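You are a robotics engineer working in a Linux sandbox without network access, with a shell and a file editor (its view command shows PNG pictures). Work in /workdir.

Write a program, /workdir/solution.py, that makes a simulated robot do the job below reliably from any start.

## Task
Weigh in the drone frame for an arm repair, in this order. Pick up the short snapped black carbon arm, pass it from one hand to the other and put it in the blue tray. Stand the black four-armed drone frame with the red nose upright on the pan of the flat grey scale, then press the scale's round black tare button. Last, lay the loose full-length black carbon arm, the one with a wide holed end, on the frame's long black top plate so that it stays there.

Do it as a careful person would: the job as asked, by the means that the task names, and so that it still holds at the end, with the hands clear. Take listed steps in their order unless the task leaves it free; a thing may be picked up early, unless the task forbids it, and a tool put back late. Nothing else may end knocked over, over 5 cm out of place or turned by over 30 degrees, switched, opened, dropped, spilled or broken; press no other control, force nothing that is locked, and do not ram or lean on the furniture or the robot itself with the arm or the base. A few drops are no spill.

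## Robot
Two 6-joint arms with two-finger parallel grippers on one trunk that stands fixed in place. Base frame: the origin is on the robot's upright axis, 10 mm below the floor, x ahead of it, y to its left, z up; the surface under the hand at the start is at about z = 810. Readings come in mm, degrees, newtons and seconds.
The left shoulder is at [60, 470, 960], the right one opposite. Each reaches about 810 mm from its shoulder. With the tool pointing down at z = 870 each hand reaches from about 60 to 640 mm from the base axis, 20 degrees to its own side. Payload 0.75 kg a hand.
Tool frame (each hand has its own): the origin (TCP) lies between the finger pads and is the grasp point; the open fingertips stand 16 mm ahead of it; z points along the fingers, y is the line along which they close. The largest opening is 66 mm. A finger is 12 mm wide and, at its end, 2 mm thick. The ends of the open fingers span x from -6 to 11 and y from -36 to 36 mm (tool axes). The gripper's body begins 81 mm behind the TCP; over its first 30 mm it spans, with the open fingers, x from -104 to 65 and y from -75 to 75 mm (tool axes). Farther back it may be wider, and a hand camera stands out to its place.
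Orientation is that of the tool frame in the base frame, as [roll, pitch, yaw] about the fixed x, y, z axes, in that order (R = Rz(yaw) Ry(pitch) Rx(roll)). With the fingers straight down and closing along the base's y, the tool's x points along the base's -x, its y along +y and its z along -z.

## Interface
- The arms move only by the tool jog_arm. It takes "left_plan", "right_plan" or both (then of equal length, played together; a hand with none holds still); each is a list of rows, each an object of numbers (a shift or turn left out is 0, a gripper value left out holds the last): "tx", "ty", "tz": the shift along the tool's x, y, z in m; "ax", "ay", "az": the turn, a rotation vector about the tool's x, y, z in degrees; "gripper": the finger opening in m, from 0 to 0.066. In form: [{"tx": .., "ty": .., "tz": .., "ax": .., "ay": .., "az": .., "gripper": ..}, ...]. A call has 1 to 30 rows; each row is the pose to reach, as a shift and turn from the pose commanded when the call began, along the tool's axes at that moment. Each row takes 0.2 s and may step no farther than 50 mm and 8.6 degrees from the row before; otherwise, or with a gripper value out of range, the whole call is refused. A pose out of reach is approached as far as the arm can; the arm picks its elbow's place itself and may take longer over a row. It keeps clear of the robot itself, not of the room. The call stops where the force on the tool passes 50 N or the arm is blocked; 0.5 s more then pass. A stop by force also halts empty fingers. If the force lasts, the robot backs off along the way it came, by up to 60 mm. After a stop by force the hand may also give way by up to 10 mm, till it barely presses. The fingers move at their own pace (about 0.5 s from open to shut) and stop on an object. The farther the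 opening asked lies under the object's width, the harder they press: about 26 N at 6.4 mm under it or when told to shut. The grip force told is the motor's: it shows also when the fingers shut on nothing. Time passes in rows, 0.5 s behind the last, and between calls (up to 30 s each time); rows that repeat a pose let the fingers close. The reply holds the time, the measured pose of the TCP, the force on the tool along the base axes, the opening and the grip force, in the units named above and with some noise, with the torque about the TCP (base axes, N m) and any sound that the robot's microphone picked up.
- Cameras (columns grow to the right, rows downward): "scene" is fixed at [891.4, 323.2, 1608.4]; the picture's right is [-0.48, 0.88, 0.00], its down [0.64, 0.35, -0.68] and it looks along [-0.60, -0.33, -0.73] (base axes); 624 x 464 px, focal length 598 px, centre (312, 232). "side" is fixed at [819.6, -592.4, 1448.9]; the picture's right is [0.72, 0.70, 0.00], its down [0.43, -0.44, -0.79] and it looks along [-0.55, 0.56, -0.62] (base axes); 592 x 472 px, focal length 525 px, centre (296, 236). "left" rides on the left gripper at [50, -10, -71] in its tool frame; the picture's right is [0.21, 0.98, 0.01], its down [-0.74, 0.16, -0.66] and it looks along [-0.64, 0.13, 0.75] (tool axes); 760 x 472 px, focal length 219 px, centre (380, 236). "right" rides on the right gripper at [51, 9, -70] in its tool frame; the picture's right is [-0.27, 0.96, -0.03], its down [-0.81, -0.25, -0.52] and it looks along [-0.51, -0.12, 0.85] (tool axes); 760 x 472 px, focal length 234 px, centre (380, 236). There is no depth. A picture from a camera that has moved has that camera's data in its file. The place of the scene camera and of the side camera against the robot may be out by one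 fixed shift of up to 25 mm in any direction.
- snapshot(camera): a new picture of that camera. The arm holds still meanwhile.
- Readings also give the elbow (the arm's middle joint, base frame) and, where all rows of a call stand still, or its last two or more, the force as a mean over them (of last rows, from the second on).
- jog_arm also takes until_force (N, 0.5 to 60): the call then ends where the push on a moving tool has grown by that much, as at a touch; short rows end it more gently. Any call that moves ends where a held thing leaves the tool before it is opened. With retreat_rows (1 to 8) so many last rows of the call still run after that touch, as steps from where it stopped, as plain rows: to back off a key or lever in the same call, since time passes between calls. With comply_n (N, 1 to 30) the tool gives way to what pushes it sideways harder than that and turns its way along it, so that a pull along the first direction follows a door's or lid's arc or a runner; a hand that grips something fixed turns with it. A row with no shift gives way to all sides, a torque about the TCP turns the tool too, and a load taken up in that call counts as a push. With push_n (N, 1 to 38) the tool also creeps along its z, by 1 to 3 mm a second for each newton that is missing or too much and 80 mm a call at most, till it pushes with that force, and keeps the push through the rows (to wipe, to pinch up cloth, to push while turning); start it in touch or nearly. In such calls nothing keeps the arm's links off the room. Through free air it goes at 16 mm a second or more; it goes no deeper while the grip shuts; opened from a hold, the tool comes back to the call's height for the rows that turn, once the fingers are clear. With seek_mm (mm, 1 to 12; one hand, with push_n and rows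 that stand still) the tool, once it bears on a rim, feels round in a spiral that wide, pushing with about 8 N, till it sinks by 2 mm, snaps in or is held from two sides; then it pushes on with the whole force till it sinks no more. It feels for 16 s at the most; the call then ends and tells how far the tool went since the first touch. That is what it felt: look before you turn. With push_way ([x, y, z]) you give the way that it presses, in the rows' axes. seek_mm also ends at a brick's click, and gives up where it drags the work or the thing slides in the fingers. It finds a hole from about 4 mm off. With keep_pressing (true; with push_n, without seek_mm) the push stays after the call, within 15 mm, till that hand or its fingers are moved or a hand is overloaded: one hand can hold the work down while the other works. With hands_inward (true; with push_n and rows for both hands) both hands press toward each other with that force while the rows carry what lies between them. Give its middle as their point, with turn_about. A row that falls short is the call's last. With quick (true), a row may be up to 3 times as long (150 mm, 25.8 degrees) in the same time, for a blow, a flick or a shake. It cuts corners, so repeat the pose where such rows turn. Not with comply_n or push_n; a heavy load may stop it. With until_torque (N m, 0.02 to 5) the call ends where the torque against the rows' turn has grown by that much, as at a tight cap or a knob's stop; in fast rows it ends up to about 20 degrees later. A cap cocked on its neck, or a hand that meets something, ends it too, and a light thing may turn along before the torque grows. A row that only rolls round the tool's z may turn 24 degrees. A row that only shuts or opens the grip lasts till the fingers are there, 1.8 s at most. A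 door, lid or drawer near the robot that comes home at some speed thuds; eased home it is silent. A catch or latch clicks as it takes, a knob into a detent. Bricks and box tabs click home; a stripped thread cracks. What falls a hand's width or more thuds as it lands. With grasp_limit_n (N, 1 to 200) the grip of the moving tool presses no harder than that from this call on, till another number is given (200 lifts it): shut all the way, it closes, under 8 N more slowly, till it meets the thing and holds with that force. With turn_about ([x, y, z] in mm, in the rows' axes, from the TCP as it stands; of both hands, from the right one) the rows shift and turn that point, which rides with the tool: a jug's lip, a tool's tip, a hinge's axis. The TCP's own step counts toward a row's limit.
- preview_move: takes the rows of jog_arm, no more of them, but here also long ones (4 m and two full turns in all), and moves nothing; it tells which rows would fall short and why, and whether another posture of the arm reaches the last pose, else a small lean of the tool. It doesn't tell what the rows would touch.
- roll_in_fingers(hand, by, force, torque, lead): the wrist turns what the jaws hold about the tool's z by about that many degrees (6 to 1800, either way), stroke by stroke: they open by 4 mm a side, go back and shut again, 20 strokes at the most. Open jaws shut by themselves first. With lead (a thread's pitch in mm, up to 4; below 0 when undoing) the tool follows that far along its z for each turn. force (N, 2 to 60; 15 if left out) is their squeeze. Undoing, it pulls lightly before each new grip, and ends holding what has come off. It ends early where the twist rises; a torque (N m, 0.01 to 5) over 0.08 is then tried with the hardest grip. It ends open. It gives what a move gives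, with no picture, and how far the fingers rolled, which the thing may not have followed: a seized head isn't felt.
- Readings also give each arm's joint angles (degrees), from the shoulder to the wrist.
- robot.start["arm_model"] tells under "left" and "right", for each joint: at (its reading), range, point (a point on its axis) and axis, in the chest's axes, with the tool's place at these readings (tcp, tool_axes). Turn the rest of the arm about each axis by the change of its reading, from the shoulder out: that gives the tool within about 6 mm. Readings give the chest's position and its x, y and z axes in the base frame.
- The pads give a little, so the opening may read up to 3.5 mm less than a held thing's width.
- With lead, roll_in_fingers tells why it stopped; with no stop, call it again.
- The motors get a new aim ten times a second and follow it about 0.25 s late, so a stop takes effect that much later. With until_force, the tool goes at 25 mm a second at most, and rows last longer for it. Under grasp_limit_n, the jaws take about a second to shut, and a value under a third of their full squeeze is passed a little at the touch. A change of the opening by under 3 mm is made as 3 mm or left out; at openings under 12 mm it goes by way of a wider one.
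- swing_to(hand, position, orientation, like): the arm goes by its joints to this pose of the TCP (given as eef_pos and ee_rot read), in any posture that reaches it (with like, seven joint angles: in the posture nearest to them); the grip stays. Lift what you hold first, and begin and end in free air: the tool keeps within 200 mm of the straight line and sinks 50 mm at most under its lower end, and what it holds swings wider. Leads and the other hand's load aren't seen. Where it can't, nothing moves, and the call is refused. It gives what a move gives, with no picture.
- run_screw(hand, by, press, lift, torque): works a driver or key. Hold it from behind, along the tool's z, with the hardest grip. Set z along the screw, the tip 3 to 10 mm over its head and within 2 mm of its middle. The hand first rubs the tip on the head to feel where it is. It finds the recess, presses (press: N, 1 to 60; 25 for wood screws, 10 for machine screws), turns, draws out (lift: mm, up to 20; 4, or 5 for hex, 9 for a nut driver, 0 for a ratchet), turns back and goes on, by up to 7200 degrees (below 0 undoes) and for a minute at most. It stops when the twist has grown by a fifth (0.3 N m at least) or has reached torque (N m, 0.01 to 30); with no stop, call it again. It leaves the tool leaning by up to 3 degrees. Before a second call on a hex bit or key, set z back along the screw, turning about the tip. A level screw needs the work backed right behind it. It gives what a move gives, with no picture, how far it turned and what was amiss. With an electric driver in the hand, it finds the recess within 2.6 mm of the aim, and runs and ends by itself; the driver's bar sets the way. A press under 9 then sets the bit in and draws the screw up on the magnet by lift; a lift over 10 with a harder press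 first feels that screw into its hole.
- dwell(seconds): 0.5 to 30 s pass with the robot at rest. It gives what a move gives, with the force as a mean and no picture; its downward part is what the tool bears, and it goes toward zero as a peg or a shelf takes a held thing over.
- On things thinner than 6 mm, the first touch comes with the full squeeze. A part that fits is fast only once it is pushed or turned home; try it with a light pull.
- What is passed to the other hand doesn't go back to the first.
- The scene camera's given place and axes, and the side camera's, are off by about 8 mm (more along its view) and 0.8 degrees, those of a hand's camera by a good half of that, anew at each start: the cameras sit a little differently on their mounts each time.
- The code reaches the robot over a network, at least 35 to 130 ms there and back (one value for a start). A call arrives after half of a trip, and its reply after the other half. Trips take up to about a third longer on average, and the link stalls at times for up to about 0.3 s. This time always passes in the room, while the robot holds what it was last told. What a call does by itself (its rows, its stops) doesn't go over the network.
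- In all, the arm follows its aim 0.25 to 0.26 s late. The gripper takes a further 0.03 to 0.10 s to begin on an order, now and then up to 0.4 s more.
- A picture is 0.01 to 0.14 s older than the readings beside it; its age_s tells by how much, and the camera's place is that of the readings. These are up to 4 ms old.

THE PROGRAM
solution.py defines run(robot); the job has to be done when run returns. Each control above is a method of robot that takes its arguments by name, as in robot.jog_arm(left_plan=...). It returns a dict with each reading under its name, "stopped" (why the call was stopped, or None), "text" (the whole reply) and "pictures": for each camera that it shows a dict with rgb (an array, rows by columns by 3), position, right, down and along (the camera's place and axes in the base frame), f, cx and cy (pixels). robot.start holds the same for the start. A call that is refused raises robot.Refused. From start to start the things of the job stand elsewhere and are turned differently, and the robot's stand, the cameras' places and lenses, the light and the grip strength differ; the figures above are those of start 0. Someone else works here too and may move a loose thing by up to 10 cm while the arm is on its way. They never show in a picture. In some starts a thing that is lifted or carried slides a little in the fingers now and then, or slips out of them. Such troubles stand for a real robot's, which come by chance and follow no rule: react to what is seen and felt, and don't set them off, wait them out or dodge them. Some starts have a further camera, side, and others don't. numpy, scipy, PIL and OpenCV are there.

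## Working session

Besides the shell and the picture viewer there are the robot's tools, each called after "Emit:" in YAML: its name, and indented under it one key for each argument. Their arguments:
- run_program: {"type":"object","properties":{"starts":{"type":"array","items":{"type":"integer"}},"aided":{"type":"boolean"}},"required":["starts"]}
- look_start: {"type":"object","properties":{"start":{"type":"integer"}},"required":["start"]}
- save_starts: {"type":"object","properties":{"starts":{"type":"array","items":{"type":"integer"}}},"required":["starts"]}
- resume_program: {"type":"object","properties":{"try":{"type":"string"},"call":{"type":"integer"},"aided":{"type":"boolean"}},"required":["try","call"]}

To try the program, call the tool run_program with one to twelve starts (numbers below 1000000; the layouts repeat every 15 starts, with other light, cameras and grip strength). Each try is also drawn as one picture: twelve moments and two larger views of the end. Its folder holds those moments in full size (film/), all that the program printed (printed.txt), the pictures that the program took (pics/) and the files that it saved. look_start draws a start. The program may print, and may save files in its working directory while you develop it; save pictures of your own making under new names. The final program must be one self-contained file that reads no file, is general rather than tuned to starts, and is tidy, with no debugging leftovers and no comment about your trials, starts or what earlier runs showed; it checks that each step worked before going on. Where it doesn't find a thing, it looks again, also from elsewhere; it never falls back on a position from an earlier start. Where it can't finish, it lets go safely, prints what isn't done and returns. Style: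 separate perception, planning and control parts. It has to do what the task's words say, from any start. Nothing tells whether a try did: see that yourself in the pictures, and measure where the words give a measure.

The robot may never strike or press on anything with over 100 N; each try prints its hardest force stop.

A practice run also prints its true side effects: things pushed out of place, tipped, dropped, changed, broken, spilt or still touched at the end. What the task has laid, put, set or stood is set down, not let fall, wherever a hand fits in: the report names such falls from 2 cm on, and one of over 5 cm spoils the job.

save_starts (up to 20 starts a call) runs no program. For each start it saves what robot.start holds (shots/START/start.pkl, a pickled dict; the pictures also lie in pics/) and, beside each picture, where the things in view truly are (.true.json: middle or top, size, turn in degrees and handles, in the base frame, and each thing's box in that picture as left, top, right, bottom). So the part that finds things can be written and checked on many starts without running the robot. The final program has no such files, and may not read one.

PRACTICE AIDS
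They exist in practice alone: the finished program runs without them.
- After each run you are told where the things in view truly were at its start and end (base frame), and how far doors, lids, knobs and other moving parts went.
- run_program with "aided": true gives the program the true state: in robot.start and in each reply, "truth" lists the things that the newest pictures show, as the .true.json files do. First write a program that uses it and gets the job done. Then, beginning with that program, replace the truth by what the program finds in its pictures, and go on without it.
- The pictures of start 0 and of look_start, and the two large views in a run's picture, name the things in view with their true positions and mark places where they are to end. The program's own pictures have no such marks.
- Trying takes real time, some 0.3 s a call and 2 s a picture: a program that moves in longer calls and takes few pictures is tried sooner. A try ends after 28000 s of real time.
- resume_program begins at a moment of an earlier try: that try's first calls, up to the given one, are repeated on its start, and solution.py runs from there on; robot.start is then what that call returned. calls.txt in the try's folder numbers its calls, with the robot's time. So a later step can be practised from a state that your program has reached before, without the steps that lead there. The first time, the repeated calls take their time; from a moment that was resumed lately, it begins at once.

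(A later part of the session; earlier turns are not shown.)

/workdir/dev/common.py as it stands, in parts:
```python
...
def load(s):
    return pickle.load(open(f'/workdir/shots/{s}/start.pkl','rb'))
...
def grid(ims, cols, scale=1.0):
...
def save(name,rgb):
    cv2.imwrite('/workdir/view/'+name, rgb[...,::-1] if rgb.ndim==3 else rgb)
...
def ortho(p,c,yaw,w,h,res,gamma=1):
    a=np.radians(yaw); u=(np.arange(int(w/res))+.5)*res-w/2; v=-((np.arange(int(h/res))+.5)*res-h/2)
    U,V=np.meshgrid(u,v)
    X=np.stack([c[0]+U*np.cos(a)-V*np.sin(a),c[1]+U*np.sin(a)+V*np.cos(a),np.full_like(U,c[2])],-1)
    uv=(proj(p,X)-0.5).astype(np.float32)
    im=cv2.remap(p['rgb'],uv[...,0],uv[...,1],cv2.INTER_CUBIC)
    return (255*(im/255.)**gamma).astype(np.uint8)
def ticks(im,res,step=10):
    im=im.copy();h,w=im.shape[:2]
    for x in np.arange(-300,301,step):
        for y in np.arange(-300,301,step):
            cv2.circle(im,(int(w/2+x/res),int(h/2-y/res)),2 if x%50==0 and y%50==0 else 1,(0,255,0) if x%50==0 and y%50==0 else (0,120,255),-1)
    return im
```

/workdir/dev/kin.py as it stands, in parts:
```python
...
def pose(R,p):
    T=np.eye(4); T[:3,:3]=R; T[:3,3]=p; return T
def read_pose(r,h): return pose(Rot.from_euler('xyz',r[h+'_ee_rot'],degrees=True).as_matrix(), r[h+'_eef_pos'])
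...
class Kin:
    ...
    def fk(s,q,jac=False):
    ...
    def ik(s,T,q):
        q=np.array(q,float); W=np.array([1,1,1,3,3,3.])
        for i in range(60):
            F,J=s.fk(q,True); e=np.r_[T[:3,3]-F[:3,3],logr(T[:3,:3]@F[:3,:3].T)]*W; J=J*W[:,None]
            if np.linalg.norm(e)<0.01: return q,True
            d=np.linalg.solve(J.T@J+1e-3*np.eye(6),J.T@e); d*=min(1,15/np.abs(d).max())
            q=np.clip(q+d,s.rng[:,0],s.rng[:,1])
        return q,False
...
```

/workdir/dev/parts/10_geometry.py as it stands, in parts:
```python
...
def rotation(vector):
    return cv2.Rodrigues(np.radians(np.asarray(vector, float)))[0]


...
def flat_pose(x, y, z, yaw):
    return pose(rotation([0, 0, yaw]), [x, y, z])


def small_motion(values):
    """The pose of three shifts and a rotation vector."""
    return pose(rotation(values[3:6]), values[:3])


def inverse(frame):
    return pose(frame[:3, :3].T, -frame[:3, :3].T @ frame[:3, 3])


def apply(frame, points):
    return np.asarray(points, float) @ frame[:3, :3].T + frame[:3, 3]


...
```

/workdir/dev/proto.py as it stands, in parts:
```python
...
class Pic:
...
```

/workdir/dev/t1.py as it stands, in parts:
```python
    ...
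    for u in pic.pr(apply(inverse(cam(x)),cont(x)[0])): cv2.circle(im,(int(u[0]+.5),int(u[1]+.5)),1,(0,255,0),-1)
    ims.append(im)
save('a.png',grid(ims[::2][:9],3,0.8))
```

View /workdir/view/a.png

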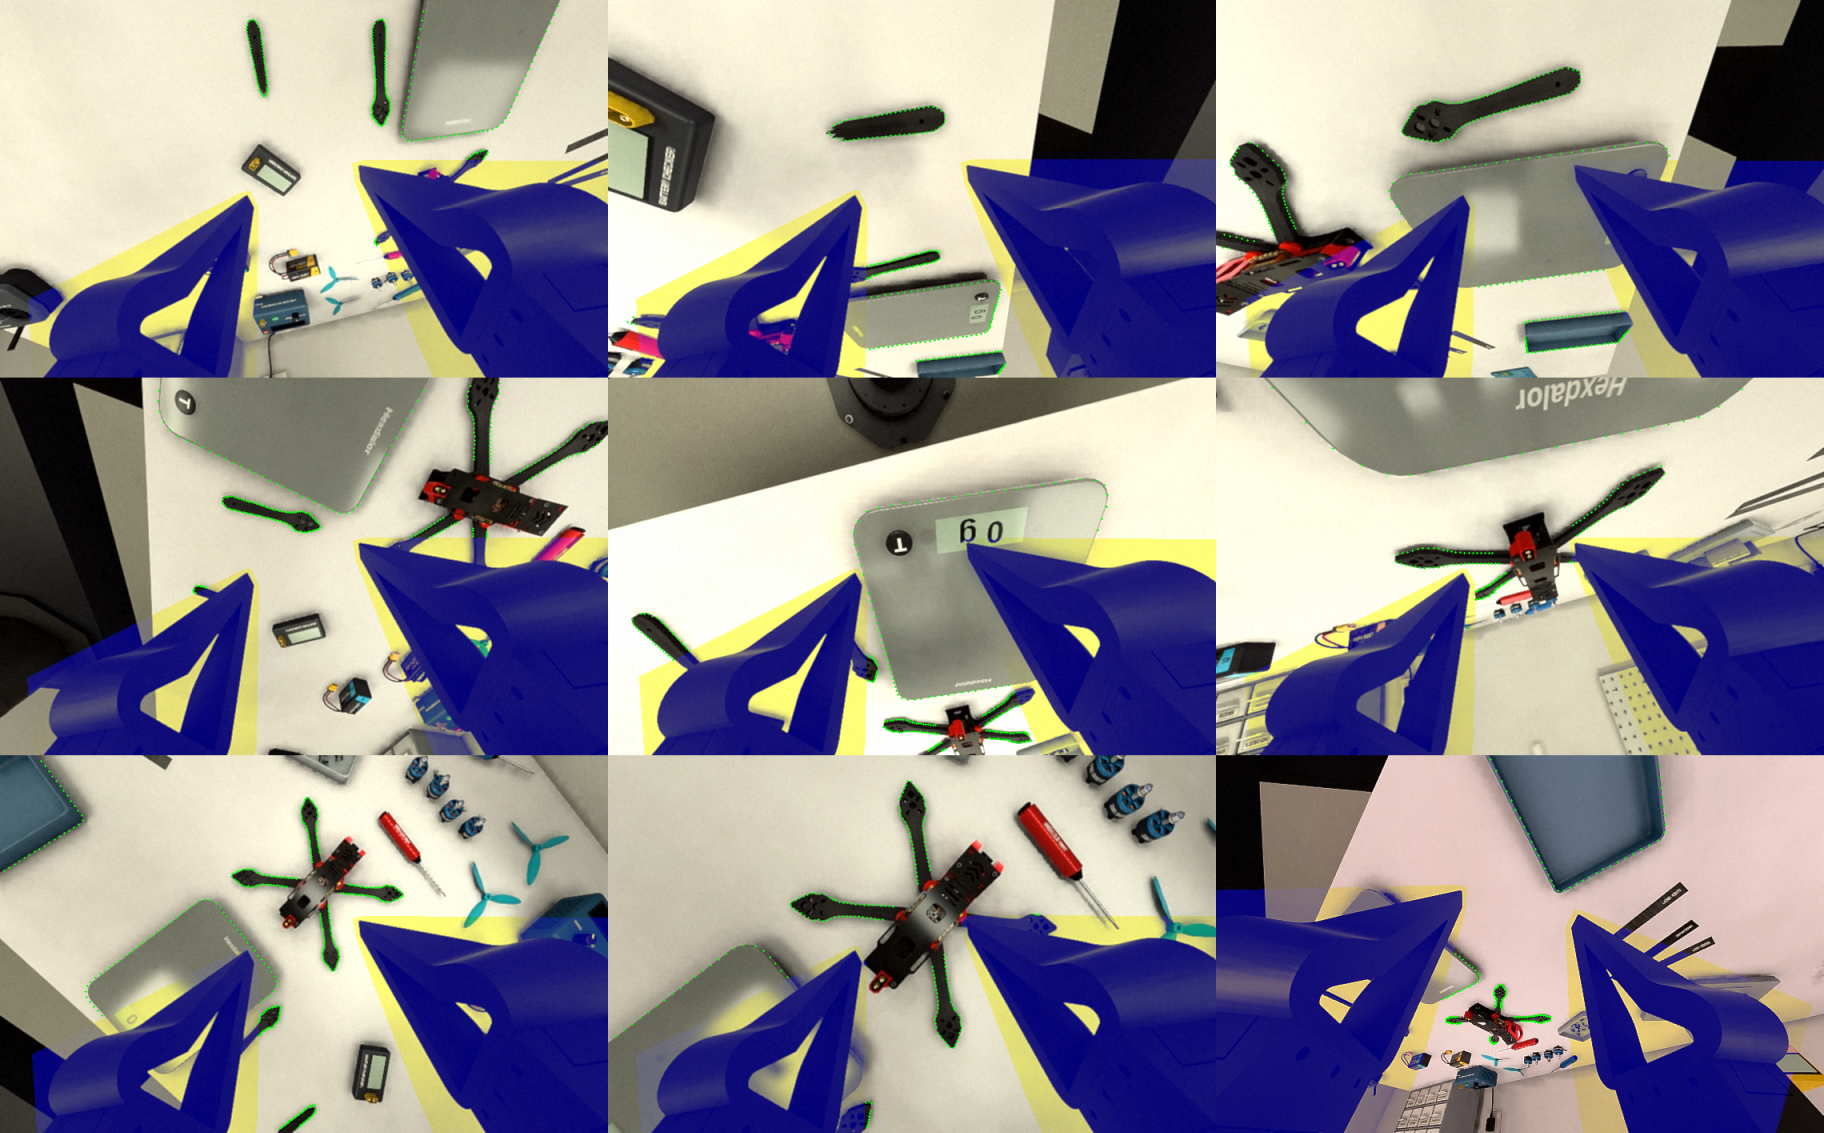

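```bash
cd /workdir/dev; cat >> t1.py <<'E'
E
sed -i 's/^W=truth_poses.*/&; OUT=[]/; s/^    ims.append(im)/    ims.append(im); OUT.append((tag,h,r,x))/' t1.py; echo "pickle.dump((st,OUT),open('err0.pkl','wb'))" >> t1.py; python3 t1.py >/dev/null; python3 -c "
from kin import *
st,O=pickle.load(open('err0.pkl','rb'))
K=Kin(st,'right'); A=[];b=[]
for tag,h,r,x in O:
    if h!='right': continue
    T,J=K.fk(np.array(r[h+'_joint angles'])[K.idx],True)
    lever=J[2]*57.3/500
    A.append(np.hstack([J,np.vstack([np.eye(3),np.zeros((3,3))]),np.vstack([T[:3,:3],np.zeros((3,3))]),(J*lever)[:,1:5],np.vstack([np.zeros((3,3)),T[:3,:3]])])); b.append(x)
w=np.array([1,1,1,4,4,4.])
A=np.array(A)*w[:,None];b=np.array(b)*w
for name,pr in [('joints',[3]*6+[0]*13),('+base',[3]*6+[10]*3+[0]*10),('+tool',[3]*6+[0]*3+[20]*3+[0]*7),('+both',[3]*6+[10]*3+[20]*3+[0]*7),('base+sag',[3]*6+[10]*3+[0]*3+[2]*4+[.4]*3),('all',[3]*6+[10]*3+[20]*3+[2]*4+[.4]*3)]:
    pr=np.array(pr)+1e-6; M=A.reshape(-1,19)
    x=np.linalg.solve(M.T@M+np.diag(pr**-2),M.T@b.ravel()); r=(b-A@x)/w
    print(name,x,'rms',r.std(0))
print(r)
"
```

```text
joints [-1.25 -2.1   2.82  4.53 -3.46  0.7  -0.   -0.   -0.   -0.   -0.   -0.   -0.   -0.   -0.   -0.   -0.   -0.    0.  ] rms [2.69 2.24 1.95 0.39 0.4  0.39]
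+base [-1.32 -0.13 -0.36  4.54 -2.59  0.63 -9.88 -5.73  0.48 -0.    0.   -0.   -0.   -0.   -0.   -0.   -0.   -0.    0.  ] rms [0.54 0.89 1.06 0.38 0.39 0.32]
+tool [-1.22 -1.98  2.91  4.54 -3.67  0.72 -0.   -0.   -0.   -0.25 -0.92 -1.72 -0.   -0.   -0.   -0.   -0.   -0.    0.  ] rms [2.58 2.22 1.7  0.4  0.4  0.42]
+both [-1.29 -0.18 -0.28  4.54 -2.62  0.66 -9.64 -5.81 -0.07 -0.4   0.01 -0.6  -0.   -0.   -0.   -0.   -0.   -0.    0.  ] rms [0.48 0.81 1.06 0.38 0.39 0.32]
base+sag [-1.21 -0.52 -0.19  4.43 -2.47  0.76 -8.52 -5.67 -0.31 -0.    0.    0.   -0.16 -0.02 -0.63 -1.22 -0.41 -0.17  0.01] rms [0.61 0.89 0.92 0.25 0.25 0.25]
all [-1.19 -0.52 -0.2   4.43 -2.49  0.76 -8.62 -5.85  0.24 -0.35  0.13  0.4  -0.17 -0.07 -0.84 -1.09 -0.41 -0.18  0.01] rms [0.63 0.8  0.94 0.25 0.26 0.25]
[[ 0.65 -1.55 -1.9   0.21  0.16  0.16]
 [-0.39  0.28 -1.07 -0.21  0.06  0.21]
 [-0.23  0.15  0.13  0.02  0.05  0.54]
 [ 0.14  0.2   1.06  0.3   0.03  0.01]
 [-0.08  0.53  0.3   0.24 -0.02  0.18]
 [-0.72 -0.29 -0.39  0.23  0.34  0.04]
 [ 0.27 -0.53  0.7   0.24  0.4  -0.15]
 [-0.09  1.25 -0.12 -0.2  -0.32 -0.01]
 [-0.51  1.11  1.83  0.15 -0.08  0.1 ]
 [-0.68 -0.09 -0.08 -0.17 -0.04 -0.55]
 [-0.82 -0.77  0.42  0.38 -0.54  0.32]
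 [ 1.61  0.68 -1.54 -0.46  0.44  0.02]
 [-0.2   0.8   0.72 -0.23 -0.16 -0.17]
 [ 0.74 -0.55  0.17  0.11  0.22 -0.2 ]
 [ 0.21 -1.28 -0.23  0.35  0.19 -0.21]]
```

```bash
cd /workdir/dev; python3 -c "
from kin import *
for s in [0,1]:
  st,log=pickle.load(open(f'../runs/003_start{s}/log.pkl','rb'))
  for blk in range(4):
    prev=None;R=[]
    for h,kind,C,q,r in log[blk*17:(blk+1)*17]:
        K=Kin(st,h); qr=np.array(r[h+'_joint angles'])[K.idx]; T=read_pose(r,h)
        qi,_=K.ik(T,qr); _,J=K.fk(qi,True)
        tau=J[:3].T@r[h+'_wrist_force']*57.3/1000+J[3:].T@r[h+'_torque']
        if prev is not None: R.append((qi-prev,qi-q,tau,J[2]*57.3))
        prev=qi
    R=np.array(R)
    print(s,h,'lever',np.round(R[:,3].mean(0)))
    print('   moving+ ',np.array([R[R[:,0,j]>.5,1,j].mean() for j in range(6)]),np.array([R[R[:,0,j]>.5,1,j].std() for j in range(6)]))
    print('   moving- ',np.array([R[R[:,0,j]<-.5,1,j].mean() for j in range(6)]),np.array([R[R[:,0,j]<-.5,1,j].std() for j in range(6)]))
    print('   Nm/deg',np.array([np.polyfit(R[:,1,j],R[:,2,j],1) for j in range(6)]).T.ravel())
" 2>/dev/null
```

```text
0 right lever [   0. -384. -265.   -1.    6.    0.]
   moving+  [-0.15  0.04 -0.14 -0.32 -0.3  -0.14] [0.12 0.09 0.13 0.16 0.27 0.27]
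   moving-  [0.12 2.07 0.99 0.18 0.33 0.09] [0.11 0.12 0.27 0.13 0.09 0.01]
   Nm/deg [ 1.11  2.19  5.12  0.4   2.75 -0.01 -0.03 -1.56 -1.51  0.01  0.09  0.01]
0 right lever [   0. -628. -379.  -78.  -64.    0.]
   moving+  [-0.15  0.17 -0.06  0.   -0.28  0.09] [0.12 0.19 0.32 0.24 0.15 0.34]
   moving-  [0.21 2.55 1.33 0.12 0.05 0.21] [0.08 0.   0.33 0.33 0.26 0.21]
   Nm/deg [ 2.24  1.27  5.76  0.02 -0.5   0.07 -0.15 -1.21 -3.27  0.02 -0.08  0.01]
0 left lever [   0. -379. -259.    1.    9.    0.]
   moving+  [-0.15  0.01 -0.24 -0.16 -0.19 -0.19] [0.06 0.05 0.14 0.15 0.1  0.13]
   moving-  [0.17 2.22 0.95 0.18 0.29 0.16] [0.09 0.14 0.26 0.1  0.15 0.15]
   Nm/deg [ 1.71  1.11  5.41  0.43 -2.19  0.15 -0.09 -1.13 -2.22 -0.02 -0.15  0.01]
0 left lever [   0. -626. -376.  -77.  -63.    0.]
   moving+  [-0.07  0.43 -0.13 -0.1  -0.19 -0.05] [0.09 0.1  0.34 0.12 0.34 0.29]
   moving-  [0.22 3.11 0.75 0.29 0.36 0.19] [0.04 0.   0.29 0.24 0.19 0.2 ]
   Nm/deg [-0.33  1.03  6.78  0.37 -0.34  0.12 -0.37 -0.59 -2.1   0.09  0.65  0.01]
1 right lever [   0. -384. -265.   -1.    6.    0.]
   moving+  [-0.05  0.11 -0.   -0.24 -0.25 -0.07] [0.11 0.25 0.21 0.11 0.13 0.26]
   moving-  [0.07 1.83 0.75 0.13 0.28 0.14] [0.23 0.05 0.2  0.15 0.12 0.33]
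   Nm/deg [ 1.04  2.2   5.39  0.43  3.51  0.02 -0.05 -1.55 -1.53  0.    0.06 -0.  ]
1 right lever [   0. -628. -378.  -78.  -64.   -0.]
   moving+  [-0.22  0.54  0.04 -0.07 -0.28 -0.16] [0.05 0.13 0.29 0.12 0.25 0.27]
   moving-  [0.2  2.66 0.87 0.18 0.05 0.36] [0.09 0.07 0.17 0.26 0.27 0.29]
   Nm/deg [ 3.42  1.66  4.97  0.54  2.51  0.11  0.19 -2.09 -2.3  -0.02 -0.13  0.02]
1 left lever [   0. -379. -259.    1.    9.    0.]
   moving+  [-0.26  0.01 -0.08 -0.09 -0.36 -0.29] [0.07 0.09 0.2  0.07 0.14 0.14]
   moving-  [0.08 1.91 1.05 0.2  0.12 0.13] [0.07 0.15 0.12 0.09 0.24 0.1 ]
   Nm/deg [ 1.22  1.38  5.9   0.66 -1.9   0.04  0.11 -1.08 -2.57  0.02 -0.32  0.02]
1 left lever [   0. -626. -377.  -77.  -63.   -0.]
   moving+  [-0.23  0.49 -0.11 -0.09 -0.15 -0.19] [0.08 0.17 0.2  0.15 0.14 0.31]
   moving-  [0.15 2.73 0.97 0.4  0.15 0.11] [0.08 0.08 0.51 0.17 0.29 0.19]
   Nm/deg [ 0.78  1.33  5.12 -0.23  1.49  0.06 -0.47 -0.78 -1.08  0.22  0.82  0.03]
```

```bash
cd /workdir/dev; cat > t2.py <<'E'
from proto import *
from common import grid,save,pickle,ortho,ticks
from kin import read_pose
st,log=pickle.load(open('../runs/004_start0/log.pkl','rb'))
g,D=pickle.load(open('finger.pkl','rb')); DD={(s,h):d for s,h,d in D}
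_,O=pickle.load(open('err0.pkl','rb')); P={}
for (tag,h,r,p,_),(_,_,_,x) in zip(log,O):
    pic=Pic(p); Tt=read_pose(r,h); mount=inverse(Tt)@pic.T@small_motion(DD[(0,h)])
    C=pose(rotation(x[3:])@Tt[:3,:3],Tt[:3,3]+x[:3])@mount
    P[tag]=dict(p,position=C[:3,3],right=C[:3,0],down=C[:3,1],along=C[:3,2])
a=ticks(ortho(P['button'],apply(flat_pose(422,-72,828,-13),[-70,0,0]),-103,200,100,2/9),2/9)
b=cv2.resize(P['snap_lo90']['rgb'][320:440,290:530],(900,450),interpolation=cv2.INTER_CUBIC)
c=ticks(ortho(P['tray_60'],[435,277,832],164,260,130,260/900),260/900)
d=cv2.resize(P['spare_lo90']['rgb'][150:310,200:520],(900,450),interpolation=cv2.INTER_CUBIC)
save('a.png',grid([a,b,c,d],2))
E
python3 t2.py
```

```text
(no output)
```

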